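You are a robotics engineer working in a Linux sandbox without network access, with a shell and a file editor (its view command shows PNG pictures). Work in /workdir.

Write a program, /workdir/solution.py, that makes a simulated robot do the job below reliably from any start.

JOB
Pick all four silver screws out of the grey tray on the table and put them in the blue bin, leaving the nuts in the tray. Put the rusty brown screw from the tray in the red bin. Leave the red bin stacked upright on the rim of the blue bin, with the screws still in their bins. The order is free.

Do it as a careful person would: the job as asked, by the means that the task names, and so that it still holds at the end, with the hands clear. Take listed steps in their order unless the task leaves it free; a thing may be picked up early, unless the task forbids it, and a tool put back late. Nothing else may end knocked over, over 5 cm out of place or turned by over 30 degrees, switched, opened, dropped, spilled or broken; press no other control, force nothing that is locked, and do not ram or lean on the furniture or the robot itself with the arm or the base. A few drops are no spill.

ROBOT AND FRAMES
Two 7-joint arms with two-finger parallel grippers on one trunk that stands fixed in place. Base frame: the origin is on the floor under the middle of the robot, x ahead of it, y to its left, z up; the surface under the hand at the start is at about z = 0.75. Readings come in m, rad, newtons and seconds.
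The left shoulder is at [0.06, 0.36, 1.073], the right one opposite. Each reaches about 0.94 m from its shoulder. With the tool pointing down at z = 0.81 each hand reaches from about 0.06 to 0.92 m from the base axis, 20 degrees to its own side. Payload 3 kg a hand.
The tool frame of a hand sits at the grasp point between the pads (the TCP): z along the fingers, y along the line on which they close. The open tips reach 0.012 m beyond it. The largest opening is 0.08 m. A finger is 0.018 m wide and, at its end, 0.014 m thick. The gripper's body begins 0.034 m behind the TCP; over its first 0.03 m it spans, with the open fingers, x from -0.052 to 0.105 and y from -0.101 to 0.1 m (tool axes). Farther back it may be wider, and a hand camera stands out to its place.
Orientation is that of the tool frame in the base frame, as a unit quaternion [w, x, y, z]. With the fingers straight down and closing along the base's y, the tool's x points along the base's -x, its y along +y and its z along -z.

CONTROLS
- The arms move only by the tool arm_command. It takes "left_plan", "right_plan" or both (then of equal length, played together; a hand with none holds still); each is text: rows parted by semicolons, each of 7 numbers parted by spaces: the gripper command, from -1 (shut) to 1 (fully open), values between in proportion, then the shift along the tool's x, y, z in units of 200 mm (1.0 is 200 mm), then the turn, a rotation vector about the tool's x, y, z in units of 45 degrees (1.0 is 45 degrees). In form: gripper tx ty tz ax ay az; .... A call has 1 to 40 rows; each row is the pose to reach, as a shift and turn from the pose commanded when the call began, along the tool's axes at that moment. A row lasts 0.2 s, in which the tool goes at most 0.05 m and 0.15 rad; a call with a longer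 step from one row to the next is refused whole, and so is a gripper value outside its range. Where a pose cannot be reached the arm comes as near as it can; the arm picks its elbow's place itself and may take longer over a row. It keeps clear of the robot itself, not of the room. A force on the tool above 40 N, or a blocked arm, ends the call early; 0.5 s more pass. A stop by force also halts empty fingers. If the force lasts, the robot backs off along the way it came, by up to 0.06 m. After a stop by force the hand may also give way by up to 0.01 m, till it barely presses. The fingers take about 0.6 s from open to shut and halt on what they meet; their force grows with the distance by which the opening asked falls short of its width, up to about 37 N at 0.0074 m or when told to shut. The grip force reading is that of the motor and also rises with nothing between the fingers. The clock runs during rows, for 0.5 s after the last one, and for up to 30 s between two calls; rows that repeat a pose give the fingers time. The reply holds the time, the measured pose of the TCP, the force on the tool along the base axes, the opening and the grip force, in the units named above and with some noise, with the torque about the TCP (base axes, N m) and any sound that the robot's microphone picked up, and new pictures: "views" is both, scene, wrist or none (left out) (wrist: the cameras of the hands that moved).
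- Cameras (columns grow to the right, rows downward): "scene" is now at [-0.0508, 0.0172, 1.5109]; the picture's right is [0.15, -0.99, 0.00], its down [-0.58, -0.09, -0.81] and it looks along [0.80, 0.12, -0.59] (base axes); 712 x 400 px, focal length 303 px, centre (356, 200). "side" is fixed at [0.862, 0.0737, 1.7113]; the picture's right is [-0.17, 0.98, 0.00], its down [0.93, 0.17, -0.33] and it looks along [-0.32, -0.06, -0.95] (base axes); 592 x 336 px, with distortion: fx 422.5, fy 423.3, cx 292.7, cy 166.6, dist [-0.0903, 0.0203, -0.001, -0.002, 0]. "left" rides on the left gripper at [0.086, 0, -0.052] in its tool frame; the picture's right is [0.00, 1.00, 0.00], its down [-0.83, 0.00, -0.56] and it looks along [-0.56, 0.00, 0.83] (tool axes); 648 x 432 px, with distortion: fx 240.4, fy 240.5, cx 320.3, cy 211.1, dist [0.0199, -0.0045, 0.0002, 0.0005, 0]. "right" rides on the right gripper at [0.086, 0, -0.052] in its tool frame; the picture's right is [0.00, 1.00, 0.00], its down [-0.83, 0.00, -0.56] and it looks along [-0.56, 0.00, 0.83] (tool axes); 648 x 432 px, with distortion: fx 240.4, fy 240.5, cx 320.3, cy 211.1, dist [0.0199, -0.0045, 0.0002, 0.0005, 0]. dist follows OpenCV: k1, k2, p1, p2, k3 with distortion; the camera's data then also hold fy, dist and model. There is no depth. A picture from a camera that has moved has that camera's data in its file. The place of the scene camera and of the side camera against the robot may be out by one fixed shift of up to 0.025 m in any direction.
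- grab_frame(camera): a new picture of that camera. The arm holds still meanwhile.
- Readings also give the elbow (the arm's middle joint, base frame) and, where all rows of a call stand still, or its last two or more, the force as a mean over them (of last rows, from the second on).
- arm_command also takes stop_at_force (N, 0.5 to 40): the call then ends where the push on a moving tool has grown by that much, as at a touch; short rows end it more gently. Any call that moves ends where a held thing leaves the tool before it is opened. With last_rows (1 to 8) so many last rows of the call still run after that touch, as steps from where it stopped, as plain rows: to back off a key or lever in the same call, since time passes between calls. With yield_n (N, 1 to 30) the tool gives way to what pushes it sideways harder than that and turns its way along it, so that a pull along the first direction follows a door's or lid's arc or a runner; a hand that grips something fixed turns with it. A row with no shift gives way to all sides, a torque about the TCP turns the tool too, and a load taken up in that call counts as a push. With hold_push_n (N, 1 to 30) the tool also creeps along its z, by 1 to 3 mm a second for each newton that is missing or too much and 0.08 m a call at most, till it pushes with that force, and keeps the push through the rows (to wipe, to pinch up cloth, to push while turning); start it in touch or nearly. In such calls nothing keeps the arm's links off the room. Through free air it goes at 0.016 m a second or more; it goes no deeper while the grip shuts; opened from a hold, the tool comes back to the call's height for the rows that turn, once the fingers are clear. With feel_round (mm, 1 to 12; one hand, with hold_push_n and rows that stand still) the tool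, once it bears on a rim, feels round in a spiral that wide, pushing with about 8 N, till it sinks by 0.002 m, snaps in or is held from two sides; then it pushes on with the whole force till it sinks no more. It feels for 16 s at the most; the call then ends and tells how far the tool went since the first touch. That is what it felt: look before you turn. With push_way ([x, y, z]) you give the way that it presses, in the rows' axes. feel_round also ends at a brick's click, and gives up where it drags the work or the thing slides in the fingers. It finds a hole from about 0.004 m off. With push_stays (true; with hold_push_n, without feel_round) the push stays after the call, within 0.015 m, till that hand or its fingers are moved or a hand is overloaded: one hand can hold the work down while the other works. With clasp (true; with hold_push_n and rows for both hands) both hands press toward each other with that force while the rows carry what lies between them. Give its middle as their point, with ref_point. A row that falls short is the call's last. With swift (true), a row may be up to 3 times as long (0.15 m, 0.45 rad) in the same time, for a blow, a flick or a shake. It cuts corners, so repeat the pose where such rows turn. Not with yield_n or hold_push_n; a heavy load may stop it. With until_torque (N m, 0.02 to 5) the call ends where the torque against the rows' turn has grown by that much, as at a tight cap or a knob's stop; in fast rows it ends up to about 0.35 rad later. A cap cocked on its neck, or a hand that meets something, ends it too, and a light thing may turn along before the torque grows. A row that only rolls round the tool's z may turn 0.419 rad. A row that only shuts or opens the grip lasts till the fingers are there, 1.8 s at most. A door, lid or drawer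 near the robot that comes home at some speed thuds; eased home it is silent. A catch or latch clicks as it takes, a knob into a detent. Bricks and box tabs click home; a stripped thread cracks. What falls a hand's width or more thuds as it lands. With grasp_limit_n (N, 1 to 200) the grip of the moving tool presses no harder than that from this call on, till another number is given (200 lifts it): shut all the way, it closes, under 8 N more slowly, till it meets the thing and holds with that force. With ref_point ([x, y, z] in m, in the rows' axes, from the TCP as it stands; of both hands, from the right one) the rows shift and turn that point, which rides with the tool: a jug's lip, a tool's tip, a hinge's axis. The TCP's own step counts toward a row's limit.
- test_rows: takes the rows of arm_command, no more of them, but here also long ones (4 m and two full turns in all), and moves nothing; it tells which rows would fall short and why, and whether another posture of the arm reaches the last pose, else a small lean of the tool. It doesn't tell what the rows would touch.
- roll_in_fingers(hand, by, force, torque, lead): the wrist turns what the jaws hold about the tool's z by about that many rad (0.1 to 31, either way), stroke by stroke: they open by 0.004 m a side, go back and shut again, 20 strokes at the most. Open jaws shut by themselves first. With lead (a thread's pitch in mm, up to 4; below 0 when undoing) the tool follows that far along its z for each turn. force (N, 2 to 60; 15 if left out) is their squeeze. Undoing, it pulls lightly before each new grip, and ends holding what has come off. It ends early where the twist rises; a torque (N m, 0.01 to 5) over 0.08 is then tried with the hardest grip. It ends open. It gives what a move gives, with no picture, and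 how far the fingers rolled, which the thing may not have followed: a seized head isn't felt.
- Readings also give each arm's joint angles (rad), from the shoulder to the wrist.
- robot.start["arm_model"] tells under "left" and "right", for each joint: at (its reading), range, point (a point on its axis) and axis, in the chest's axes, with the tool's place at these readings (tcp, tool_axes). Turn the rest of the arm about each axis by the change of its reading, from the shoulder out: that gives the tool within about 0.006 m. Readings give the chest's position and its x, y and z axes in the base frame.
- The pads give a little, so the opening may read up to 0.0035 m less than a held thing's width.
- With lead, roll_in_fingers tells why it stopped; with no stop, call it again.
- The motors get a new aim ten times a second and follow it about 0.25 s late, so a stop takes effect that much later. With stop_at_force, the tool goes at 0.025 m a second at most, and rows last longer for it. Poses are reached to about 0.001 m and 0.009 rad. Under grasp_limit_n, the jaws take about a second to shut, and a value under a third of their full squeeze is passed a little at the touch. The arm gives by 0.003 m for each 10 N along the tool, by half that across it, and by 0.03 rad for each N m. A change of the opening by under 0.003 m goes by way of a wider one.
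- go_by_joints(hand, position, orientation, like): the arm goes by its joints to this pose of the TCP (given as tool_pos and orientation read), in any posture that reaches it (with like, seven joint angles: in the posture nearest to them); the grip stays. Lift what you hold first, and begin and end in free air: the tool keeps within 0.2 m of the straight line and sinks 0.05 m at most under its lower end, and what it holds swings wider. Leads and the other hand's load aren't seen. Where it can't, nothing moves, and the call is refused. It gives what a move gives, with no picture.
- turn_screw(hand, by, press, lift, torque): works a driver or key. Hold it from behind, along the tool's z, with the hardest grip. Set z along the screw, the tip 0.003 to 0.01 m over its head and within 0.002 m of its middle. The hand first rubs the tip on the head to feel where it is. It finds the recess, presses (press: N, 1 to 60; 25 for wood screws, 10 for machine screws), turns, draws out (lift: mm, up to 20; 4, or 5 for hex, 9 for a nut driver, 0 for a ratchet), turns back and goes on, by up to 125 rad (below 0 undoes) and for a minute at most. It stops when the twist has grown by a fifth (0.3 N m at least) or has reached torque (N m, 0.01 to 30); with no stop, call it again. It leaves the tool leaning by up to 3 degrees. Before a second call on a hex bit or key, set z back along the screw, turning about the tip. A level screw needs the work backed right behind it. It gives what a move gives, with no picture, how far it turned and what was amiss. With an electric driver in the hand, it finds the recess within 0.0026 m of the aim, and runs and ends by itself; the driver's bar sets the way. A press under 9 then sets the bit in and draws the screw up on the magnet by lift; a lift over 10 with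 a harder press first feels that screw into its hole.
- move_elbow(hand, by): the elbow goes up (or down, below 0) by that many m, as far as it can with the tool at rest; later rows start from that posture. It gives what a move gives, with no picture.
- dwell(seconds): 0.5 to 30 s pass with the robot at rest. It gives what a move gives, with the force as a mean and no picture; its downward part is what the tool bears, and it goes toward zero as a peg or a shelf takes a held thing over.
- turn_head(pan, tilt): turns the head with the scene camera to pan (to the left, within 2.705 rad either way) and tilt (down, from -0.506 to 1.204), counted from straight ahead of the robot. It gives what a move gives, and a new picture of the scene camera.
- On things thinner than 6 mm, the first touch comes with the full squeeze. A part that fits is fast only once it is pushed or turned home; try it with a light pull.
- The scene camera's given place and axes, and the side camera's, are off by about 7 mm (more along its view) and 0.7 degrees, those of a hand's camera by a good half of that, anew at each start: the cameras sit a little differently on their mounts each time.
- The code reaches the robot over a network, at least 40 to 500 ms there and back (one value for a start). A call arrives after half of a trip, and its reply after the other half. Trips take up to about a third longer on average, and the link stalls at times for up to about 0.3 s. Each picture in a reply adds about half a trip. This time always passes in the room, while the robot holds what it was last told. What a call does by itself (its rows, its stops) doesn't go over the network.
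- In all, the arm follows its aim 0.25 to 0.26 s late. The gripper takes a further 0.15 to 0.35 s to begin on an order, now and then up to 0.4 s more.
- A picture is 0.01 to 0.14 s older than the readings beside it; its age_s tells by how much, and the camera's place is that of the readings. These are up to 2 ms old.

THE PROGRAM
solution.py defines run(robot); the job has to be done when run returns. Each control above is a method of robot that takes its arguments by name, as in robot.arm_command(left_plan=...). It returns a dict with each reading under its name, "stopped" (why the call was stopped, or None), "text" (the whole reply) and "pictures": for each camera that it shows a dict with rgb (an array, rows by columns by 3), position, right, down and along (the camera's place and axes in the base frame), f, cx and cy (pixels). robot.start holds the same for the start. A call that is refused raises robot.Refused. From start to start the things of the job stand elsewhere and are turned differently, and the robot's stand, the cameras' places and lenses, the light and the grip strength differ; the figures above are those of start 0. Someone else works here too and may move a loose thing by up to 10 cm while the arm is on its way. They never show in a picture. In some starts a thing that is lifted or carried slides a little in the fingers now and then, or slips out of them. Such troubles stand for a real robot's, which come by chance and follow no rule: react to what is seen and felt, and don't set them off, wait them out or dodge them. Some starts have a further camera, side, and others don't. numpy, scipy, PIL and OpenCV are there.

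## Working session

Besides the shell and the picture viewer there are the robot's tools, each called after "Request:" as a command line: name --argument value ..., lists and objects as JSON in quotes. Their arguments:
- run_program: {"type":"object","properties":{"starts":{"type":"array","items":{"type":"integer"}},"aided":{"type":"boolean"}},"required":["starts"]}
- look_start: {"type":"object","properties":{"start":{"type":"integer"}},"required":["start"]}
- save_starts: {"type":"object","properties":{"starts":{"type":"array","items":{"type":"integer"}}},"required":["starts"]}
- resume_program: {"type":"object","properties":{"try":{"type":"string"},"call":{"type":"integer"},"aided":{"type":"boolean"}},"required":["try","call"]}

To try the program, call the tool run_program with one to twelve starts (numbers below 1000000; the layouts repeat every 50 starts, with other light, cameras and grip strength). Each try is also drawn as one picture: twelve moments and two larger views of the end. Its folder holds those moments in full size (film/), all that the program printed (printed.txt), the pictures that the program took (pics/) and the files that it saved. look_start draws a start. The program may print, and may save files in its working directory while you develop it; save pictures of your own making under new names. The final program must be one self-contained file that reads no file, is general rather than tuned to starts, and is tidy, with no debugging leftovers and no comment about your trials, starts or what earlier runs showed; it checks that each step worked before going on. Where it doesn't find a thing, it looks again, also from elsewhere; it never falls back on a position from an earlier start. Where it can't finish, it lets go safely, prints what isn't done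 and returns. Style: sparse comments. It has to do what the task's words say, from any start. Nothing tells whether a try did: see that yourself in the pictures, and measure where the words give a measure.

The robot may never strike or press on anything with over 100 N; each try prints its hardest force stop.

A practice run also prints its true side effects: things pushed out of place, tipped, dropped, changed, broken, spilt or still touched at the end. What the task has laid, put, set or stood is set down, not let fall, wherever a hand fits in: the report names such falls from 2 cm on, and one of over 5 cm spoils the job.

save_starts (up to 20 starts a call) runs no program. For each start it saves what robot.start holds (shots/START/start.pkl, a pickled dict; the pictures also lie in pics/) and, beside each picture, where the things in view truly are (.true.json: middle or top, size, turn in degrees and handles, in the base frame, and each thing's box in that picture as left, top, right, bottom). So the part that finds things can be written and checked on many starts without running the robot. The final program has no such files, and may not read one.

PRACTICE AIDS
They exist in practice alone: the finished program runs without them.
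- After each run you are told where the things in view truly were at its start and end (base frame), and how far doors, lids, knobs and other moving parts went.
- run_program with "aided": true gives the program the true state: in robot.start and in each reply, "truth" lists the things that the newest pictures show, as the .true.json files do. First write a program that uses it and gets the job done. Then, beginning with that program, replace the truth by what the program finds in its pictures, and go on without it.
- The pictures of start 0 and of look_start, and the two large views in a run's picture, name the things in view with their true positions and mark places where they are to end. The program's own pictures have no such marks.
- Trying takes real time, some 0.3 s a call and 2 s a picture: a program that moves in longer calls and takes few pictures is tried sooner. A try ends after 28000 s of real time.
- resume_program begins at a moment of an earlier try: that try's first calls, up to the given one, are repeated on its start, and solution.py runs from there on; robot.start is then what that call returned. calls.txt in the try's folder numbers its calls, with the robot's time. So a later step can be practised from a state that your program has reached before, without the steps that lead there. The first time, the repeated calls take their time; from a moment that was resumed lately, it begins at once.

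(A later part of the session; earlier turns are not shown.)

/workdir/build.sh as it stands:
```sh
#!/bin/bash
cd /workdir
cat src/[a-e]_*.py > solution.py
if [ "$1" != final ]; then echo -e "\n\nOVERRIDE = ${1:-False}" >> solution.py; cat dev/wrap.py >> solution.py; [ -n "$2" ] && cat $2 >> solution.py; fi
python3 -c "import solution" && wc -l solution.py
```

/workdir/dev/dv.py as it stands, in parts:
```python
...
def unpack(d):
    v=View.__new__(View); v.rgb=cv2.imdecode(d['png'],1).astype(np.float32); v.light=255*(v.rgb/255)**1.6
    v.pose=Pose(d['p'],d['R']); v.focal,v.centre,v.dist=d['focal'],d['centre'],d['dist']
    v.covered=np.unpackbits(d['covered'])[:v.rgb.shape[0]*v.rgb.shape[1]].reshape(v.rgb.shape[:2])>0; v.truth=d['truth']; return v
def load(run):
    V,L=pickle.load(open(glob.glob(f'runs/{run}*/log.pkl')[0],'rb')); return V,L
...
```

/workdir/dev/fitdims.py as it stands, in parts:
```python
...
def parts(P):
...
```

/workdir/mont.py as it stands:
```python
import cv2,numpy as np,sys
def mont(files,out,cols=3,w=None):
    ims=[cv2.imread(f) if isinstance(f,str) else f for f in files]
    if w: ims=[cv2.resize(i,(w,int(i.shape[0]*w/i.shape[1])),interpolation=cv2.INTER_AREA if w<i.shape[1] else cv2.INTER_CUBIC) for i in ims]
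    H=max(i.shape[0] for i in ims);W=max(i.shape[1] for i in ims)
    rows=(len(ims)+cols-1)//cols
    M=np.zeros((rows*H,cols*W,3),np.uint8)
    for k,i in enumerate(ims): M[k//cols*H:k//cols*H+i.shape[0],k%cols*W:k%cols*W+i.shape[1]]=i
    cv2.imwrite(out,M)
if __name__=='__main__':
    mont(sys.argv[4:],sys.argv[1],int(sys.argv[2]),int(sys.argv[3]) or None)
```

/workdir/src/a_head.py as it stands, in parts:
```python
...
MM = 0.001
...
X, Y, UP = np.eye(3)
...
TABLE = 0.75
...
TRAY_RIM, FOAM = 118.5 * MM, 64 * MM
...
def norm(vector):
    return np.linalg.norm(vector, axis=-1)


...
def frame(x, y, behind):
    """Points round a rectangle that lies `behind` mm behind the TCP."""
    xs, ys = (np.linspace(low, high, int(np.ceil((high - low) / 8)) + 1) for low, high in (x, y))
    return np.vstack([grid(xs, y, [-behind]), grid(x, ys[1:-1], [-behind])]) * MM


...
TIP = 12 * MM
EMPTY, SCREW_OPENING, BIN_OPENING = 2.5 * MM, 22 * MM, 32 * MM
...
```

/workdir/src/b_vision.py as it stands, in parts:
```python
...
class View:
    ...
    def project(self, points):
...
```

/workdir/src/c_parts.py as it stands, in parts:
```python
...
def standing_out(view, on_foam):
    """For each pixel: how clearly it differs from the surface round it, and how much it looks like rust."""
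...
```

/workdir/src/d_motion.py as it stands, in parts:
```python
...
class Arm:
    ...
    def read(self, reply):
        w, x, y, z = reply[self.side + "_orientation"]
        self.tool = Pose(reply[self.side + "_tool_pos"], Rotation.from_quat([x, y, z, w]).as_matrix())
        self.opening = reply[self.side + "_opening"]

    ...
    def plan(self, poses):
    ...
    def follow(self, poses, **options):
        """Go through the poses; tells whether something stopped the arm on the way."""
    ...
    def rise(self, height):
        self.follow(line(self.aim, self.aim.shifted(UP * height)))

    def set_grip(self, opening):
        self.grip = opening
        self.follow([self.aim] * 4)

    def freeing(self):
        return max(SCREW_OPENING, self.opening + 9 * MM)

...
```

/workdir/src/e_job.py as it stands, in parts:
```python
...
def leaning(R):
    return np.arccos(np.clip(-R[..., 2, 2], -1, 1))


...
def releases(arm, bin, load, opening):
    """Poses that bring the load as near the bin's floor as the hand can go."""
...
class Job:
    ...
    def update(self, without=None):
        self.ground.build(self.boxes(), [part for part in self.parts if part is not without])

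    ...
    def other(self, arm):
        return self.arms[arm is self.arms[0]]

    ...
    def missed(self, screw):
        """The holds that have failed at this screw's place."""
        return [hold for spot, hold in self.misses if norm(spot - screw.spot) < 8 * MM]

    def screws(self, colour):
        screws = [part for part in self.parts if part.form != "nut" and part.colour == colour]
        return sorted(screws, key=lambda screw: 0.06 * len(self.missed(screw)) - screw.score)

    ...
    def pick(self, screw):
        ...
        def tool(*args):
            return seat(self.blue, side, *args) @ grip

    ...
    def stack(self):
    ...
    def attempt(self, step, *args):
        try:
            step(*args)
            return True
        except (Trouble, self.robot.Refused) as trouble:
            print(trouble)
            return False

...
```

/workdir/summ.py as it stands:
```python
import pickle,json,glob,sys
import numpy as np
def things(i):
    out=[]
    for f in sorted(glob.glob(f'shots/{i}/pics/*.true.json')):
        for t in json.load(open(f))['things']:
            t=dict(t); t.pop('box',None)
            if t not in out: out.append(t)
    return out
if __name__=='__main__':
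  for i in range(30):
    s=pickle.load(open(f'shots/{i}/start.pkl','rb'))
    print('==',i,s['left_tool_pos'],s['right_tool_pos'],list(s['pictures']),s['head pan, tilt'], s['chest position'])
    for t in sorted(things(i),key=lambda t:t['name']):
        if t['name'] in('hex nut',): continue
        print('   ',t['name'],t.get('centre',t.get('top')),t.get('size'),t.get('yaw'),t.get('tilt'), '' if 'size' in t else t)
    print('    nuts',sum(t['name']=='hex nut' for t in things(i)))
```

View /workdir/v/a.png

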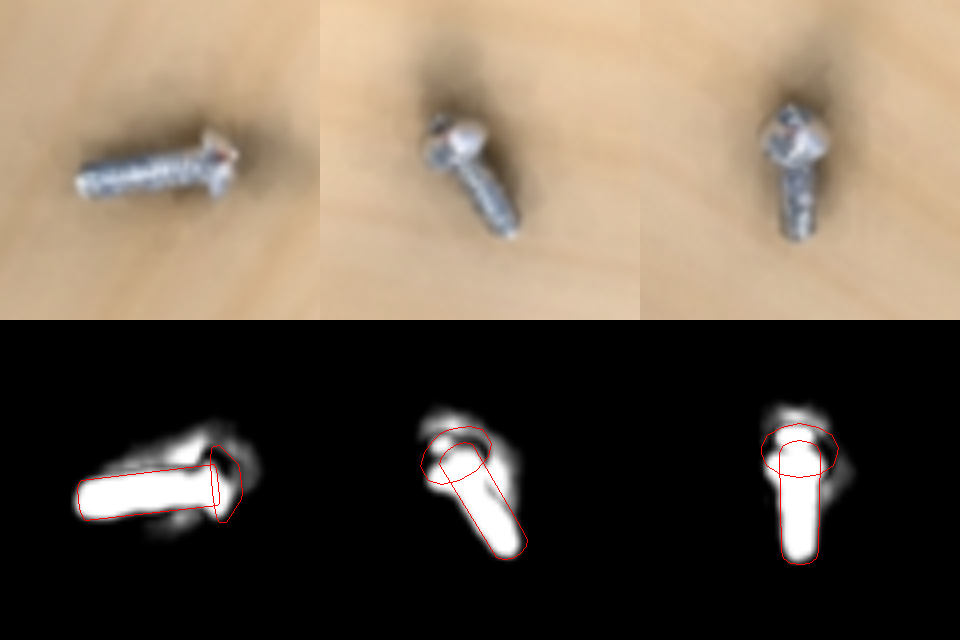

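```bash
cd /workdir; python3 - <<'E'
import sys; sys.path.insert(0,'/workdir/dev'); from sub import sub
sub('a','frame((45, 65), (-10, 10), 72), frame((70, 104), (-20, 20), 49),','frame((45, 65), (-10, 10), 72), *(frame((70, 104), (-20, 20), z) for z in (49, 57, 65, 75)),')
sub('d','''        self.grip = opening
        self.follow([self.aim] * 4)
''','''        self.grip = opening
        for _ in range(3):
            reply = self.robot.arm_command(**self.plan([self.aim] * 4))
            self.read(reply)
            if not reply["stopped"]:
                break
            self.aim = self.tool
''')
sub('e','np.maximum(fall - 0.012, 0) / 0.004','np.maximum(fall - 0.01, 0) / 0.003')
sub('e','''        return sorted(screws, key=lambda screw: 0.06 * len(self.missed(screw)) - screw.score)
''','''        screws.sort(key=lambda screw: 0.06 * len(self.missed(screw)) - screw.score)
        return screws
''')
sub('e','''    def plan_pick(self, screw):
        """The arm and hold for a screw; an arm that also reaches the bin is preferred."""
        self.update(without=screw)
        options = []
        for arm in self.arms:
''','''    def onward(self, bin):
        """For each arm, the cost of setting a screw down in the bin."""
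        return {arm: releases(arm, bin, UP[None] * TIP, SCREW_OPENING)[1].min(initial=99) for arm in self.arms}

    def plan_pick(self, screw):
        """The arm and hold for a screw; an arm that also reaches well into the bin is preferred."""
        self.update(without=screw)
        options, onward = [], self.onward(self.bins[screw.colour])
        for arm in self.arms:
''')
sub('e','''                onward = releases(arm, self.bins[screw.colour], UP[None] * TIP, SCREW_OPENING)[1]
                options.append((cost + onward.min(initial=16), arm, hold))
''','''                options.append((cost + min(onward[arm], onward[self.other(arm)] + 2 * RELAY), arm, hold))
''')
sub('e','''        if not touched or arm.tool.p[2] < goal.p[2] + 3 * MM:
            arm.set_grip(0)
''','''        if not touched or arm.tool.p[2] < goal.p[2] + 3 * MM:
            if touched and not on_foam(screw.spot):
                arm.rise(0.7 * MM)
            arm.set_grip(0)
''')
sub('e','''        self.parts.remove(screw)
        self.update()
''','''        self.parts.remove(screw)
        self.update()
        if not on_foam(screw.spot):
            self.strays = sorted(self.strays, key=lambda spot: norm(spot - screw.spot))[1:]
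''')
sub('e','''        arm = self.pick(self.screws(colour)[0])
        for _ in range(3):
            if arm.opening < EMPTY or bin.pose and not np.isfinite(releases(arm, bin, arm.load, arm.freeing())[1]).any():
                break
            if self.attempt(self.deposit, arm, bin):
                self.missing[colour] -= 1
                break
''','''        # Lying screws go first: a screw left standing in the bin is in the way of the next.
        arm = self.pick(min(self.screws(colour)[:self.missing[colour]],
                            key=lambda screw: (on_foam(screw.spot), len(self.missed(screw)), screw.form != "lying")))
        onward = self.onward(bin)
        if onward[arm] < onward[self.other(arm)] + RELAY or not on_foam(self.carried.spot):
            if any(arm.opening > EMPTY and self.attempt(self.deposit, arm, bin) for _ in range(3)):
                self.missing[colour] -= 1
''')
sub('e','if middle[2] > TABLE + FOAM / 2:','if on_foam(middle):')
sub('c','def standing_out(view, on_foam):','def on_foam(spot):\n    return spot[2] > TABLE + FOAM / 2\n\n\ndef standing_out(view, foam):')
sub('c','    if on_foam:\n','    if foam:\n')
sub('c','standing_out(view, middle[2] > TABLE + FOAM / 2)','standing_out(view, on_foam(middle))')
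sub('e','def leaning(R):','RELAY = 4\n\n\ndef leaning(R):')
E
./build.sh False; grep -n "^RELAY" -B4 src/e_job.py
```

```text
1404 solution.py
1-
2-
3-# ---------------------------------------------------------------- choosing poses
4-
5:RELAY = 4
```

Request:
run_program --starts '[53,63,64,68,19,20]' --aided true

```text
start 53: the program ran to its end; ended at 568 s after 354 calls; force stops 0; side effects: none; picture: runs/016_start53/film.png
truly, at the start (base frame, m): button head screw middle [0.781, -0.04, 0.826], turned -90.0 degrees; blue parts bin middle [0.858, 0.184, 0.787], turned -28.0 degrees; button head screw middle [0.769, -0.16, 0.819], turned -90.0 degrees; button head screw middle [0.841, -0.16, 0.826], turned -90.0 degrees; button head screw middle [0.889, -0.16, 0.819], turned -90.0 degrees; rusty screw middle [0.769, -0.1, 0.819], turned -90.0 degrees; red parts bin middle [0.656, 0.265, 0.787], turned 99.0 degrees; blue bin's stacking rim top [0.859, 0.185, 0.819], turned -28.0 degrees; grey tray middle [0.831, -0.1, 0.809], turned -90.0 degrees; foam insert middle [0.831, -0.1, 0.784], turned -90.0 degrees; pick-up magnet middle [0.63, 0.51, 0.783], turned -90.0 degrees; scale power key middle [0.522, -0.599, 0.784], slid to -0.0 (shut 0.0, open 0.002); hex nut middle [0.866, -0.087, 0.817], turned -71.0 degrees
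truly, at the end (base frame, m): blue parts bin middle [0.857, 0.185, 0.787], turned -28.0 degrees; button head screw middle [0.851, 0.166, 0.757], turned 58.0 degrees; button head screw middle [0.855, 0.151, 0.757], turned -107.0 degrees; rusty screw middle [0.868, 0.161, 0.827], turned 84.0 degrees; red parts bin middle [0.855, 0.184, 0.857], turned -28.0 degrees; blue bin's stacking rim top [0.857, 0.186, 0.819], turned -28.0 degrees; scale power key middle [0.522, -0.599, 0.784], slid to -0.0 (shut 0.0, open 0.002); scale tare key middle [0.522, -0.635, 0.784], slid to -0.0 (shut 0.0, open 0.002); gauge lifting knob middle [0.55, -0.865, 0.919], slid to -0.0 (shut 0.0, open 0.025); scale part dial middle [0.531, -0.742, 0.793], turned to -45.0 degrees (shut -45.0, open 45.0); counting scale middle [0.62, -0.67, 0.782], turned -90.0 degrees; pick-up magnet middle [0.63, 0.51, 0.783], turned -90.0 degrees; tapped test plate middle [0.61, 0.69, 0.76], turned -90.0 degrees
truly, parts that move: scale power key slides from 0 (shut) to 2 (open) mm: -0 at the start, -0 to -0 on the way, -0 at the end; scale tare key slides from 0 (shut) to 2 (open) mm: -0 at the start, -0 to -0 on the way, -0 at the end; gauge lifting knob slides from 0 (shut) to 25 (open) mm: -0 at the start, -0 to -0 on the way, -0 at the end; scale part dial turns from -45 (shut) to 45 (open) degrees: -45 at the start, -45 to -45 on the way, -45 at the end; top right small parts cabinet drawer slides from 0 (shut) to 125 (open) mm: 0 at the start, 0 to 0 on the way, 0 at the end; middle right small parts cabinet drawer slides from 0 (shut) to 125 (open) mm: 0 at the start, 0 to 0 on the way, 0 at the end; top third small parts cabinet drawer slides from 0 (shut) to 125 (open) mm: 0 at the start, 0 to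 0 on the way, 0 at the end; bottom right small parts cabinet drawer slides from 0 (shut) to 125 (open) mm: 0 at the start, 0 to 0 on the way, 0 at the end
the fingers did not close on a screw|check [ 0.8 -0.3 -0.2  0.4 -0.1 -0. ] 0
cpu 27 views 60

start 63: the program ran to its end; ended at 383 s after 251 calls; force stops 0; side effects: none; picture: runs/016_start63/film.png
truly, at the start (base frame, m): button head screw middle [0.542, 0.01, 0.826], turned -90.0 degrees; blue parts bin middle [0.634, 0.315, 0.787], turned -43.0 degrees; button head screw middle [0.53, -0.11, 0.819], turned -90.0 degrees; button head screw middle [0.602, -0.11, 0.826], turned -90.0 degrees; button head screw middle [0.65, -0.11, 0.819], turned -90.0 degrees; rusty screw middle [0.53, -0.05, 0.819], turned -90.0 degrees; red parts bin middle [0.365, 0.278, 0.787], turned -103.0 degrees; blue bin's stacking rim top [0.635, 0.316, 0.819], turned -43.0 degrees; hex nut middle [0.627, -0.037, 0.817], turned -71.0 degrees; hex nut middle [0.618, -0.018, 0.817], turned -105.0 degrees; hex nut middle [0.644, -0.035, 0.817], turned -48.0 degrees; grey tray middle [0.592, -0.05, 0.809], turned -90.0 degrees; hex nut middle [0.649, -0.024, 0.817], turned -85.0 degrees; hex nut middle [0.64, 0.007, 0.817], turned -62.0 degrees; foam insert middle [0.592, -0.05, 0.784], turned -90.0 degrees; hex nut middle [0.669, -0.009, 0.82], turned -139.0 degrees
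truly, at the end (base frame, m): blue parts bin middle [0.637, 0.313, 0.787], turned -43.0 degrees; red parts bin middle [0.636, 0.311, 0.857], turned -43.0 degrees; blue bin's stacking rim top [0.638, 0.313, 0.819], turned -43.0 degrees; gauge lifting knob middle [0.5, -0.815, 0.919], slid to -0.0 (shut 0.0, open 0.025); scale power key middle [0.472, -0.549, 0.784], slid to -0.0 (shut 0.0, open 0.002); scale tare key middle [0.472, -0.585, 0.784], slid to -0.0 (shut 0.0, open 0.002); gauge power key middle [0.485, -0.815, 0.886], slid to -0.0 (shut 0.0, open 0.002); scale part dial middle [0.481, -0.692, 0.793], turned to -45.0 degrees (shut -45.0, open 45.0); counting scale middle [0.57, -0.62, 0.782], turned -90.0 degrees; pick-up magnet middle [0.58, 0.56, 0.783], turned -90.0 degrees; thickness gauge middle [0.525, -0.815, 0.842], turned -90.0 degrees; tapped test plate middle [0.56, 0.74, 0.76], turned -90.0 degrees
truly, parts that move: scale power key slides from 0 (shut) to 2 (open) mm: -0 at the start, -0 to -0 on the way, -0 at the end; scale tare key slides from 0 (shut) to 2 (open) mm: -0 at the start, -0 to -0 on the way, -0 at the end; gauge lifting knob slides from 0 (shut) to 25 (open) mm: -0 at the start, -0 to -0 on the way, -0 at the end; scale part dial turns from -45 (shut) to 45 (open) degrees: -45 at the start, -45 to -45 on the way, -45 at the end; top right small parts cabinet drawer slides from 0 (shut) to 125 (open) mm: 0 at the start, 0 to 0 on the way, 0 at the end; middle right small parts cabinet drawer slides from 0 (shut) to 125 (open) mm: 0 at the start, 0 to 0 on the way, 0 at the end; top third small parts cabinet drawer slides from 0 (shut) to 125 (open) mm: 0 at the start, 0 to 0 on the way, 0 at the end; bottom right small parts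 cabinet drawer slides from 0 (shut) to 125 (open) mm: 0 at the start, 0 to 0 on the way, 0 at the end
check [ 0.8  0.4 -0.2  0.2 -0.1  0.1] 0
cpu 24 views 45

start 64: the program ran to its end; ended at 615 s after 365 calls; force stops 1, the hardest at 40 N; side effects: button head screw was let fall 3 cm into its place; button head screw was let fall 3 cm into its place; picture: runs/016_start64/film.png
truly, at the start (base frame, m): button head screw middle [0.7, -0.096, 0.826], turned -90.0 degrees; blue parts bin middle [0.89, 0.123, 0.787], turned 32.0 degrees; button head screw middle [0.688, -0.216, 0.819], turned -90.0 degrees; button head screw middle [0.76, -0.216, 0.826], turned -90.0 degrees; button head screw middle [0.808, -0.216, 0.819], turned -90.0 degrees; rusty screw middle [0.688, -0.156, 0.819], turned -90.0 degrees; red parts bin middle [0.314, 0.09, 0.787], turned -166.0 degrees; blue bin's stacking rim top [0.889, 0.124, 0.819], turned 32.0 degrees; grey tray middle [0.75, -0.156, 0.809], turned -90.0 degrees; scale power key middle [0.472, -0.549, 0.784], slid to -0.0 (shut 0.0, open 0.002); foam insert middle [0.75, -0.156, 0.784], turned -90.0 degrees; hex nut middle [0.785, -0.143, 0.817], turned -71.0 degrees; hex nut middle [0.776, -0.124, 0.817], turned -105.0 degrees; hex nut middle [0.802, -0.141, 0.817], turned -48.0 degrees; hex nut middle [0.807, -0.13, 0.817], turned -85.0 degrees; scale tare key middle [0.472, -0.585, 0.784], slid to -0.0 (shut 0.0, open 0.002)
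truly, at the end (base frame, m): blue parts bin middle [0.887, 0.121, 0.787], turned 32.0 degrees; red parts bin middle [0.887, 0.121, 0.857], turned 32.0 degrees; blue bin's stacking rim top [0.886, 0.122, 0.819], turned 32.0 degrees; gauge lifting knob middle [0.5, -0.815, 0.919], slid to -0.0 (shut 0.0, open 0.025); scale power key middle [0.472, -0.549, 0.784], slid to -0.0 (shut 0.0, open 0.002); scale tare key middle [0.472, -0.585, 0.784], slid to -0.0 (shut 0.0, open 0.002); scale part dial middle [0.481, -0.692, 0.793], turned to -45.0 degrees (shut -45.0, open 45.0); counting scale middle [0.57, -0.62, 0.782], turned -90.0 degrees; pick-up magnet middle [0.58, 0.56, 0.783], turned -90.0 degrees; thickness gauge middle [0.525, -0.815, 0.842], turned -90.0 degrees; tapped test plate middle [0.56, 0.74, 0.76], turned -90.0 degrees
truly, parts that move: scale power key slides from 0 (shut) to 2 (open) mm: -0 at the start, -0 to -0 on the way, -0 at the end; scale tare key slides from 0 (shut) to 2 (open) mm: -0 at the start, -0 to -0 on the way, -0 at the end; gauge lifting knob slides from 0 (shut) to 25 (open) mm: -0 at the start, -0 to -0 on the way, -0 at the end; scale part dial turns from -45 (shut) to 45 (open) degrees: -45 at the start, -45 to -45 on the way, -45 at the end; top right small parts cabinet drawer slides from 0 (shut) to 125 (open) mm: 0 at the start, 0 to 0 on the way, 0 at the end; middle right small parts cabinet drawer slides from 0 (shut) to 125 (open) mm: 0 at the start, 0 to 0 on the way, 0 at the end; bottom right small parts cabinet drawer slides from 0 (shut) to 125 (open) mm: 0 at the start, 0 to 0 on the way, 0 at the end; top third small parts cabinet drawer slides from 0 (shut) to 125 (open) mm: 0 at the start, 0 to 0 on the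 way, 0 at the end
check [ 0.4 -0.2 -0.6  0.2 -0.1 -0.8] 0
cpu 27 views 59

start 68: the program ran to its end; ended at 883 s after 469 calls; force stops 0; side effects: nut was pushed out of place; picture: runs/016_start68/film.png
truly, at the start (base frame, m): button head screw middle [0.75, -0.091, 0.826], turned -90.0 degrees; blue parts bin middle [0.678, 0.267, 0.787], turned 173.0 degrees; button head screw middle [0.738, -0.211, 0.819], turned -90.0 degrees; button head screw middle [0.81, -0.211, 0.826], turned -90.0 degrees; button head screw middle [0.858, -0.211, 0.819], turned -90.0 degrees; rusty screw middle [0.738, -0.151, 0.819], turned -90.0 degrees; red parts bin middle [0.351, -0.022, 0.787], turned 93.0 degrees; blue bin's stacking rim top [0.678, 0.266, 0.819], turned 173.0 degrees; scale power key middle [0.522, -0.499, 0.784], slid to -0.0 (shut 0.0, open 0.002); scale tare key middle [0.522, -0.535, 0.784], slid to -0.0 (shut 0.0, open 0.002); grey tray middle [0.8, -0.151, 0.809], turned -90.0 degrees; foam insert middle [0.8, -0.151, 0.784], turned -90.0 degrees; hex nut middle [0.826, -0.119, 0.817], turned -105.0 degrees; hex nut middle [0.835, -0.138, 0.817], turned -71.0 degrees; hex nut middle [0.852, -0.136, 0.817], turned -48.0 degrees; hex nut middle [0.857, -0.125, 0.817], turned -85.0 degrees
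truly, at the end (base frame, m): blue parts bin middle [0.682, 0.267, 0.787], turned 173.0 degrees; button head screw middle [0.693, 0.288, 0.757], turned -104.0 degrees; button head screw middle [0.688, 0.306, 0.757], turned 78.0 degrees; button head screw middle [0.683, 0.278, 0.757], turned 44.0 degrees; rusty screw middle [0.678, 0.28, 0.827], turned -61.0 degrees; red parts bin middle [0.682, 0.266, 0.857], turned 173.0 degrees; blue bin's stacking rim top [0.682, 0.266, 0.819], turned 173.0 degrees; gauge lifting knob middle [0.55, -0.765, 0.919], slid to -0.0 (shut 0.0, open 0.025); scale tare key middle [0.522, -0.535, 0.784], slid to -0.0 (shut 0.0, open 0.002); scale part dial middle [0.531, -0.642, 0.793], turned to -45.0 degrees (shut -45.0, open 45.0); scale power key middle [0.522, -0.499, 0.784], slid to -0.0 (shut 0.0, open 0.002); counting scale middle [0.62, -0.57, 0.782], turned -90.0 degrees; thickness gauge middle [0.575, -0.765, 0.842], turned -90.0 degrees; pick-up magnet middle [0.63, 0.61, 0.783], turned -90.0 degrees
truly, parts that move: scale power key slides from 0 (shut) to 2 (open) mm: -0 at the start, -0 to -0 on the way, -0 at the end; scale tare key slides from 0 (shut) to 2 (open) mm: -0 at the start, -0 to -0 on the way, -0 at the end; gauge lifting knob slides from 0 (shut) to 25 (open) mm: -0 at the start, -0 to -0 on the way, -0 at the end; scale part dial turns from -45 (shut) to 45 (open) degrees: -45 at the start, -45 to -45 on the way, -45 at the end; top right small parts cabinet drawer slides from 0 (shut) to 125 (open) mm: 0 at the start, 0 to 0 on the way, 0 at the end; middle right small parts cabinet drawer slides from 0 (shut) to 125 (open) mm: 0 at the start, 0 to 0 on the way, 0 at the end; bottom right small parts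 cabinet drawer slides from 0 (shut) to 125 (open) mm: 0 at the start, 0 to 0 on the way, 0 at the end
no screw lies where one was seen|no screw lies where one was seen|check [-0.4 -0.4  0.3 -0.2  0.2 -0.3] 0
cpu 42 views 77

start 19: the program ran to its end; ended at 648 s after 345 calls; force stops 0; side effects: none; picture: runs/016_start19/film.png
truly, at the start (base frame, m): button head screw middle [0.7, -0.16, 0.826], turned -90.0 degrees; blue parts bin middle [0.804, 0.136, 0.787], turned -154.0 degrees; button head screw middle [0.688, -0.28, 0.819], turned -90.0 degrees; button head screw middle [0.76, -0.28, 0.826], turned -90.0 degrees; button head screw middle [0.808, -0.28, 0.819], turned -90.0 degrees; rusty screw middle [0.688, -0.22, 0.819], turned -90.0 degrees; red parts bin middle [0.573, 0.029, 0.787], turned 80.0 degrees; blue bin's stacking rim top [0.804, 0.135, 0.819], turned -154.0 degrees; scale power key middle [0.472, -0.549, 0.784], slid to -0.0 (shut 0.0, open 0.002); scale tare key middle [0.472, -0.585, 0.784], slid to -0.0 (shut 0.0, open 0.002); counting scale middle [0.57, -0.62, 0.782], turned -90.0 degrees; grey tray middle [0.75, -0.22, 0.809], turned -90.0 degrees; foam insert middle [0.75, -0.22, 0.784], turned -90.0 degrees; hex nut middle [0.785, -0.207, 0.817], turned -71.0 degrees; hex nut middle [0.776, -0.188, 0.817], turned -105.0 degrees
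truly, at the end (base frame, m): blue parts bin middle [0.801, 0.134, 0.787], turned -154.0 degrees; red parts bin middle [0.8, 0.134, 0.857], turned -154.0 degrees; blue bin's stacking rim top [0.801, 0.133, 0.819], turned -154.0 degrees; gauge lifting knob middle [0.5, -0.815, 0.919], slid to -0.0 (shut 0.0, open 0.025); scale power key middle [0.472, -0.549, 0.784], slid to -0.0 (shut 0.0, open 0.002); scale tare key middle [0.472, -0.585, 0.784], slid to -0.0 (shut 0.0, open 0.002); gauge power key middle [0.486, -0.815, 0.886], slid to -0.0 (shut 0.0, open 0.002); scale part dial middle [0.481, -0.692, 0.793], turned to -45.0 degrees (shut -45.0, open 45.0); counting scale middle [0.57, -0.62, 0.782], turned -90.0 degrees; pick-up magnet middle [0.58, 0.56, 0.783], turned -90.0 degrees; thickness gauge middle [0.525, -0.815, 0.842], turned -90.0 degrees; tapped test plate middle [0.56, 0.74, 0.76], turned -90.0 degrees
truly, parts that move: scale power key slides from 0 (shut) to 2 (open) mm: -0 at the start, -0 to -0 on the way, -0 at the end; scale tare key slides from 0 (shut) to 2 (open) mm: -0 at the start, -0 to -0 on the way, -0 at the end; gauge lifting knob slides from 0 (shut) to 25 (open) mm: -0 at the start, -0 to -0 on the way, -0 at the end; scale part dial turns from -45 (shut) to 45 (open) degrees: -45 at the start, -45 to -45 on the way, -45 at the end; top right small parts cabinet drawer slides from 0 (shut) to 125 (open) mm: 0 at the start, 0 to 0 on the way, 0 at the end; middle right small parts cabinet drawer slides from 0 (shut) to 125 (open) mm: 0 at the start, 0 to 0 on the way, 0 at the end; top third small parts cabinet drawer slides from 0 (shut) to 125 (open) mm: 0 at the start, 0 to 0 on the way, 0 at the end; bottom right small parts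 cabinet drawer slides from 0 (shut) to 125 (open) mm: 0 at the start, 0 to 0 on the way, 0 at the end
check [-0.9  0.5 -0.3  0.3 -0.1  0.1] 0
cpu 29 views 57

start 20: the program ran to its end; ended at 454 s after 240 calls; force stops 0; side effects: none; picture: runs/016_start20/film.png
truly, at the start (base frame, m): button head screw middle [0.7, 0.23, 0.826], turned -90.0 degrees; blue parts bin middle [0.695, 0.434, 0.787], turned 67.0 degrees; button head screw middle [0.688, 0.11, 0.819], turned -90.0 degrees; button head screw middle [0.76, 0.11, 0.826], turned -90.0 degrees; button head screw middle [0.808, 0.11, 0.819], turned -90.0 degrees; rusty screw middle [0.688, 0.17, 0.819], turned -90.0 degrees; red parts bin middle [0.407, 0.194, 0.787], turned 2.0 degrees; blue bin's stacking rim top [0.694, 0.435, 0.819], turned 67.0 degrees; hex nut middle [0.785, 0.183, 0.817], turned -71.0 degrees; grey tray middle [0.75, 0.17, 0.809], turned -90.0 degrees; hex nut middle [0.776, 0.202, 0.817], turned -105.0 degrees; hex nut middle [0.802, 0.185, 0.817], turned -48.0 degrees; foam insert middle [0.75, 0.17, 0.784], turned -90.0 degrees; hex nut middle [0.807, 0.196, 0.817], turned -85.0 degrees; pick-up magnet middle [0.58, 0.61, 0.783], turned -90.0 degrees; hex nut middle [0.798, 0.227, 0.817], turned -62.0 degrees
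truly, at the end (base frame, m): blue parts bin middle [0.693, 0.431, 0.787], turned 67.0 degrees; red parts bin middle [0.692, 0.431, 0.857], turned 67.0 degrees; blue bin's stacking rim top [0.692, 0.432, 0.819], turned 67.0 degrees; gauge lifting knob middle [0.5, -0.765, 0.919], slid to -0.0 (shut 0.0, open 0.025); gauge power key middle [0.485, -0.765, 0.886], slid to -0.0 (shut 0.0, open 0.002); scale tare key middle [0.472, -0.535, 0.784], slid to -0.0 (shut 0.0, open 0.002); scale part dial middle [0.481, -0.642, 0.793], turned to -45.0 degrees (shut -45.0, open 45.0); scale power key middle [0.472, -0.499, 0.784], slid to -0.0 (shut 0.0, open 0.002); counting scale middle [0.57, -0.57, 0.782], turned -90.0 degrees; thickness gauge middle [0.525, -0.765, 0.842], turned -90.0 degrees; pick-up magnet middle [0.58, 0.61, 0.783], turned -90.0 degrees
truly, parts that move: scale tare key slides from 0 (shut) to 2 (open) mm: -0 at the start, -0 to -0 on the way, -0 at the end; scale part dial turns from -45 (shut) to 45 (open) degrees: -45 at the start, -45 to -45 on the way, -45 at the end; scale power key slides from 0 (shut) to 2 (open) mm: -0 at the start, -0 to -0 on the way, -0 at the end; gauge lifting knob slides from 0 (shut) to 25 (open) mm: -0 at the start, -0 to -0 on the way, -0 at the end; top right small parts cabinet drawer slides from 0 (shut) to 125 (open) mm: 0 at the start, 0 to 0 on the way, 0 at the end; middle right small parts cabinet drawer slides from 0 (shut) to 125 (open) mm: 0 at the start, 0 to 0 on the way, 0 at the end; top third small parts cabinet drawer slides from 0 (shut) to 125 (open) mm: 0 at the start, 0 to 0 on the way, 0 at the end; middle third small parts cabinet drawer slides from 0 (shut) to 125 (open) mm: 0 at the start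, 0 to 0 on the way, 0 at the end
check [-1.4 -0.8 -0.9 -0.3  0.5 -0.1] 0
cpu 23 views 45
```

```bash
cd /workdir; cat > tr.sh <<'E'
#!/bin/bash
# compact trace: tr.sh run [from-regex] [lines]
grep -v "find \|refine\|calibrate" runs/$1/trace.txt | awk -v p="${2:-.}" '$0~p{f=1} f' | sed -E 's/silver/s/g; s/lying/L/g; s/standing/S/g; s/ +/ /g; s/\[ /[/g; s/0000000000001//; s/plan_pick .* -> /plan /' | uniq | cut -c1-${4:-210} | head -${3:-60}
E
chmod +x tr.sh; ./tr.sh 016_start68 . 130 | grep -v "plan \|set_grip.*(0\.0"
```

```text
[55s] survey ()
 scan (v9, v10, v11) nuts 5 | L/rusty/0@[0.738 -0.151]:0.66 err 0.7 | L/s/0@[0.739 -0.211]:0.56 err 1.6 | S/s/0@[0.809 -0.211]:0.51 err 0.6 | S/s/0@[0.75 -0.091]:0.51 err 0.6 | L/s/50@[0.878 -0.107]:0.45 FALSE 
[90s] pick (L/s/0@[0.739 -0.211]:0.56)
 scan (v12, v13) nuts 0 | L/rusty/0@[0.738 -0.151]:0.74 err 0.7 | L/s/0@[0.738 -0.21 ]:0.51 err 1.5
 scan (v14) nuts 0 | L/s/0@[0.74 -0.212]:0.77 err 2.6
 feel right ([0.7345 -0.2104 0.8252] yaw 180.0 p/r -0.0/-6.0) -> True at [0.7343 -0.2112 0.8285] yaw 179.9 p/r -0.1/-6.2 F [-0.2, 0.1, -0.4]
 set_grip right (0) -> 0.0045
[116s] set_down (right)
 feel right ([0.4566 0.1775 0.7525] yaw -135.1 p/r -0.1/-6.2) -> True at [0.4566 0.1778 0.7643] yaw -135.2 p/r 0.2/-6.2 F [0.1, 0.2, 0.3]
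[132s] pick (L/s/45@[0.46 0.18]:1.00)
 scan (v16, v17) nuts 0 | L/s/40@[0.461 0.18 ]:0.38 err 0.5
 scan (v18) nuts 0 | L/s/40@[0.461 0.179]:0.73 err 1.1
 feel left ([0.4585 0.1769 0.759 ] yaw -140.0 p/r -0.0/0.0) -> True at [0.4595 0.1773 0.7623] yaw -140.1 p/r 0.3/0.0 F [-0.1, -0.1, 0.5]
 set_grip left (0) -> 0.0044
[171s] deposit (left, blue bin)
 feel left ([0.6787 0.289 0.7778] yaw 173.4 p/r 10.0/-7.9, 3) -> False at [0.6793 0.2893 0.7769] yaw 173.4 p/r 9.9/-8.1 F [1.4, 0.1, 1.0]
[189s] pick (L/s/50@[0.878 -0.107]:0.45)
 scan (v21, v22) nuts 5 | L/s/250@[0.855 -0.129]:0.39 FALSE | L/s/230@[0.882 -0.104]:0.38 FALSE
 scan (v23) nuts 0 | L/s/230@[0.857 -0.13 ]:0.74 FALSE | L/s/230@[0.884 -0.102]:0.69 FALSE | L/s/230@[0.853 -0.088]:0.52 FALSE
 feel right ([0.8763 -0.1087 0.8282] yaw -130.0 p/r 22.0/-7.0) -> True at [0.8765 -0.1089 0.8317] yaw -130.0 p/r 22.2/-7.2 F [0.7, -0.3, 0.6]
 set_grip right (0) -> 0.009
[230s] set_down (right)
 feel right ([0.4573 0.1726 0.7557] yaw -100.0 p/r 22.2/-7.2) -> True at [0.4572 0.1731 0.7672] yaw -99.9 p/r 22.0/-7.1 F [0.4, 0.0, 0.8]
[249s] pick (L/s/260@[0.46 0.18]:1.00)
 scan (v25, v26) nuts 1 | 
no screw lies where one was seen
[274s] survey ()
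 scan (v27, v28, v29) nuts 5 | L/rusty/0@[0.739 -0.151]:0.71 err 0.7 | S/s/0@[0.751 -0.093]:0.57 err 0.9 | S/s/0@[0.81 -0.212]:0.53 err 0.6 | L/s/0@[0.861 -0.212]:0.52 err 2.6 | L/s/80@[0.855 -0.132]:0.40 FALSE
 scan (v30, v31) nuts 1 | 
[330s] pick (L/s/0@[0.861 -0.212]:0.52)
 scan (v32, v33) nuts 0 | L/s/0@[0.86 -0.21]:0.54 err 1.9 | S/s/0@[0.811 -0.212]:0.48 err 0.4
 scan (v34) nuts 0 | L/s/0@[0.862 -0.212]:0.72 err 3.6
 feel right ([0.8719 -0.2102 0.8275] yaw 180.0 p/r 12.0/-7.3) -> True at [0.8717 -0.2104 0.831 ] yaw -179.9 p/r 12.1/-7.3 F [0.7, -0.3, 1.3]
 set_grip right (0) -> 0.0099
[365s] set_down (right)
 feel right ([0.4703 -0.2048 0.7555] yaw -164.9 p/r 12.1/-7.3) -> True at [0.4709 -0.2029 0.7672] yaw -165.0 p/r 12.1/-7.3 F [-0.4, -0.4, 0.0]
[383s] pick (L/s/15@[0.46 -0.21]:1.00)
 scan (v36, v37) nuts 2 | 
no screw lies where one was seen
[408s] survey ()
 scan (v38, v39, v40) nuts 6 | L/rusty/0@[0.739 -0.151]:0.74 err 0.6 | S/s/0@[0.751 -0.093]:0.58 err 0.7 | S/s/0@[0.811 -0.212]:0.56 err 0.4 | L/s/70@[0.855 -0.133]:0.37 FALSE
 scan (v41, v42) nuts 1 | 
 scan (v43, v44) nuts 0 | L/s/20@[0.46 -0.208]:0.43 err 1.1
[486s] pick (L/s/20@[0.46 -0.208]:0.43)
 scan (v45, v46) nuts 0 | L/s/20@[0.459 -0.209]:0.37 err 1.1
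 scan (v47) nuts 0 | L/s/20@[0.462 -0.208]:0.71 err 2.3
 feel left ([0.4553 -0.2104 0.759 ] yaw 20.0 p/r -0.0/0.0) -> True at [0.4563 -0.2098 0.7624] yaw 19.9 p/r -0.1/0.1 F [-0.5, 0.7, 0.6]
 set_grip left (0) -> 0.0042
[525s] deposit (left, blue bin)
 feel left ([0.6786 0.2888 0.7778] yaw 173.4 p/r 10.0/-7.9, 3) -> False at [0.6795 0.2897 0.7779] yaw 173.7 p/r 10.0/-7.9 F [-0.6, -0.8, 0.5]
[548s] pick (S/s/0@[0.751 -0.093]:0.58)
 scan (v50, v51) nuts 0 | L/rusty/0@[0.74 -0.152]:0.92 err 1.1 | S/s/0@[0.752 -0.092]:0.60 err 0.8
 scan (v52) nuts 0 | S/s/0@[0.752 -0.092]:0.91 err 0.8 | S/s/0@[0.752 -0.1 ]:0.42 FALSE
 feel left ([0.7493 -0.093 0.8408] yaw 90.0 p/r 6.0/11.9) -> False at [0.7497 -0.0925 0.8412] yaw 90.1 p/r 6.0/11.9 F [-0.4, 0.3, 0.2]
 set_grip left (0) -> 0.0048
[579s] deposit (left, blue bin)
 feel left ([0.6906 0.3018 0.7865] yaw 158.1 p/r -0.0/-0.0, 3) -> False at [0.6916 0.3016 0.7869] yaw 158.1 p/r 0.0/-0.1 F [0.1, 0.2, 0.0]
[597s] pick (S/s/0@[0.811 -0.212]:0.56)
 scan (v55, v56) nuts 0 | S/s/0@[0.811 -0.213]:0.61 err 0.7
 scan (v57) nuts 0 | S/s/0@[0.812 -0.213]:0.92 err 1.0 | S/s/0@[0.82 -0.215]:0.40 FALSE
 feel right ([0.8109 -0.2121 0.8357] yaw 165.0 p/r -0.0/-1.5) -> False at [0.8115 -0.2121 0.8349] yaw 164.9 p/r -0.0/-1.6 F [-0.8, 0.0, -0.1]
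 set_grip right (0) -> 0.0051
[627s] set_down (right)
 feel right ([0.4308 -0.2397 0.7592] yaw 164.9 p/r -0.0/-1.5) -> True at [0.4321 -0.2395 0.7719] yaw 164.8 p/r 0.1/-1.4 F [-0.4, 0.0, -1.0]
[646s] pick (S/s/0@[0.43 -0.24]:1.00)
 scan (v59, v60) nuts 0 | S/s/0@[0.432 -0.24 ]:0.55 err 0.0
 scan (v61) nuts 0 | S/s/0@[0.434 -0.241]:0.84 err 2.2 | S/s/0@[0.426 -0.239]:0.40 err 6.1
 feel left ([0.4319 -0.2404 0.771 ] yaw -15.0 p/r -0.0/0.0) -> False at [0.4317 -0.2396 0.7703] yaw -15.1 p/r -0.0/0.0 F [0.0, -0.5, 0.5]
 set_grip left (0) -> 0.0052
[684s] deposit (left, blue bin)
 feel left ([0.6825 0.3025 0.7831] yaw 173.3 p/r -0.0/-0.0, 3) -> True at [0.6831 0.3025 0.785 ] yaw 173.2 p/r 0.4/-0.2 F [0.3, 0.0, 0.5]
[707s] pick (L/rusty/0@[0.739 -0.151]:0.74)
 scan (v64, v65) nuts 0 | L/rusty/0@[0.74 -0.151]:0.79 err 1.0
 scan (v66) nuts 0 | L/rusty/0@[0.741 -0.152]:0.93 err 1.9
 feel right ([0.7358 -0.1517 0.823 ] yaw 180.0 p/r -0.0/0.0) -> True at [0.7355 -0.1515 0.8267] yaw 179.8 p/r -0.3/-0.1 F [0.3, 0.5, 0.1]
 set_grip right (0) -> 0.0046
[743s] deposit (right, red bin)
 feel right ([0.3731 -0.0212 0.7778] yaw -86.9 p/r 10.0/7.9, 3) -> False at [0.3729 -0.0211 0.7776] yaw -87.2 p/r 9.8/7.8 F [-0.2, 0.4, -0.1]
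[763s] stack ()
[808s] take_red (left, ..., ((poses, 0.0300), (poses, 0.0100)))
 feel left ([0.3417 -0.0657 0.801 ] yaw 3.0 p/r 0.0/0.0, 3) -> False at [0.3407 -0.0651 0.7993] yaw 3.1 p/r -0.0/-0.1 F [0.1, -1.1, -0.3]
 set_grip left (0) -> 0.0078
[839s] place_red (left)
 #444 TRUTH red parts bin [0.351, -0.022, 0.787] 93.0 -> [0.552, 0.331, 0.89] 150.0 tilt 0
 #449 TRUTH red parts bin [0.552, 0.331, 0.89] 150.0 -> [0.68, 0.268, 0.861] 173.0 tilt 5
 blue [0.678, 0.267, 0.787] 173.0 0 red [0.68, 0.268, 0.861] 173.0 5
 feel left ([0.7219 0.2499 0.8657] yaw 83.4 p/r 0.0/-5.0, 2) -> True at [0.7231 0.2501 0.8685] yaw 83.4 p/r 0.0/-5.1 F [-0.6, -0.9, 0.6]
 #452 TRUTH blue parts bin [0.678, 0.267, 0.787] 173.0 -> [0.681, 0.267, 0.787] 173.0 tilt 0
 #452 TRUTH red parts bin [0.68, 0.268, 0.861] 173.0 -> [0.684, 0.267, 0.862] 173.0 tilt 5
 blue [0.681, 0.267, 0.787] 173.0 0 red [0.684, 0.267, 0.862] 173.0 5
 feel left ([0.7273 0.2493 0.8705] yaw 83.4 p/r 0.0/-5.0, 6) -> False at [0.7268 0.2496 0.8703] yaw 83.4 p/r -0.1/-4.5 F [-0.2, 0.0, 0.1]
 #454 TRUTH red parts bin [0.684, 0.267, 0.862] 173.0 -> [0.682, 0.266, 0.859] 173.0 tilt 0
 blue [0.682, 0.267, 0.787] 174.0 0 red [0.682, 0.266, 0.859] 173.0 0
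 feel left ([0.7244 0.2497 0.8703] yaw 83.4 p/r 0.0/0.0, 4) -> False at [0.724 0.2488 0.8706] yaw 83.4 p/r -0.3/-0.2 F [0.4, 0.1, -0.8]
 blue [0.682, 0.267, 0.787] 173.0 0 red [0.682, 0.266, 0.857] 173.0 0
 feel left ([0.7249 0.2496 0.8653] yaw 83.4 p/r 0.0/0.0, 2) -> True at [0.7242 0.2485 0.8685] yaw 83.4 p/r -0.1/-0.1 F [0.2, -0.1, 0.4]
[868s] check_stack ()
check [-0.4 -0.4 0.3 -0.2 0.2 -0.3] 0
```

```bash
cd /workdir; ./tr.sh 016_start64 . 200 | grep -B6 -A3 STOP; ./tr.sh 016_start53 . 200 | grep -B8 -A1 "did not"
```

```text
[378s] pick (L/rusty/0@[0.688 -0.156]:0.73)
 plan (right, hold(open 0.016, along -0.004))
 scan (v40, v41) nuts 0 | L/rusty/0@[0.689 -0.157]:0.89 err 1.3
 plan (right, hold(open 0.016, along -0.004))
 scan (v42) nuts 0 | L/rusty/0@[0.689 -0.158]:0.93 err 1.3
 feel right ([0.6852 -0.1575 0.823 ] yaw 180.0 p/r -0.0/0.0) -> True at [0.6842 -0.1573 0.8266] yaw 179.8 p/r -0.0/0.0 F [-0.6, 0.6, -0.4]
 #243 STOP stopped in row 1 (right hand): the force on the tool passed its limit at 40 N (the readings are from after the stop); the commanded pose is now the me
 set_grip right (0) -> 0.0047
[411s] deposit (right, red bin)
 feel right ([0.3071 0.1095 0.7778] yaw -166.0 p/r 10.0/-7.9, 3) -> False at [0.3067 0.1091 0.778 ] yaw -165.9 p/r 9.8/-8.0 F [0.1, 0.1, 0.1]
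[432s] pick (L/rusty/0@[0.77 -0.101]:0.75)
 plan (left, hold(open 0.016, along -0.004))
 scan (v44, v45) nuts 0 | L/rusty/0@[0.769 -0.101]:0.87 err 0.7
 plan (left, hold(open 0.016, along -0.004))
 scan (v46) nuts 0 | L/rusty/0@[0.769 -0.1 ]:0.93 err 1.4
 feel left ([0.7656 -0.0998 0.8255] yaw -0.0 p/r -22.0/0.0) -> True at [0.7658 -0.0994 0.8291] yaw 0.1 p/r -22.1/0.0 F [0.0, 0.0, -0.4]
 set_grip left (0) -> 0.0101
 set_grip left (0.0160) -> 0.0159
the fingers did not close on a screw
[459s] pick (L/rusty/0@[0.769 -0.101]:0.87)
```

```bash
cd /workdir; cat > dev/t10.py <<'E'
exec(open('dev/dv.py').read())
V,L=load('016_start68')
def rect(v,img,mid,half=.04,s=4):
    a=np.arange(-half,half,MM/s); P=mid+np.stack(np.meshgrid(a,a,[0]),-1)[:,:,0]
    px=v.project(P).astype(np.float32); return cv2.remap(img,px,None,cv2.INTER_CUBIC)
rows=[]
for items in ([(9,(.865,-.11)),(10,(.865,-.11)),(21,(.865,-.11)),(22,(.865,-.11))],[(12,(.738,-.185)),(13,(.738,-.185)),(32,(.835,-.21)),(33,(.835,-.21))]):
    a=[];b=[]
    for i,m in items:
        v=unpack(V[i]); mid=np.array([*m,TABLE+FOAM+.004])
        a.append(rect(v,v.rgb[...,::-1].astype(np.uint8),mid)); b.append(cv2.cvtColor(rect(v,(standing_out(v,True)[0]*255).astype(np.uint8),mid),cv2.COLOR_GRAY2BGR))
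    rows+=[np.hstack(a),np.hstack(b)]
cv2.imwrite('v/a.png',np.vstack(rows))
E
python3 dev/t10.py
```

```text
(no output)
```

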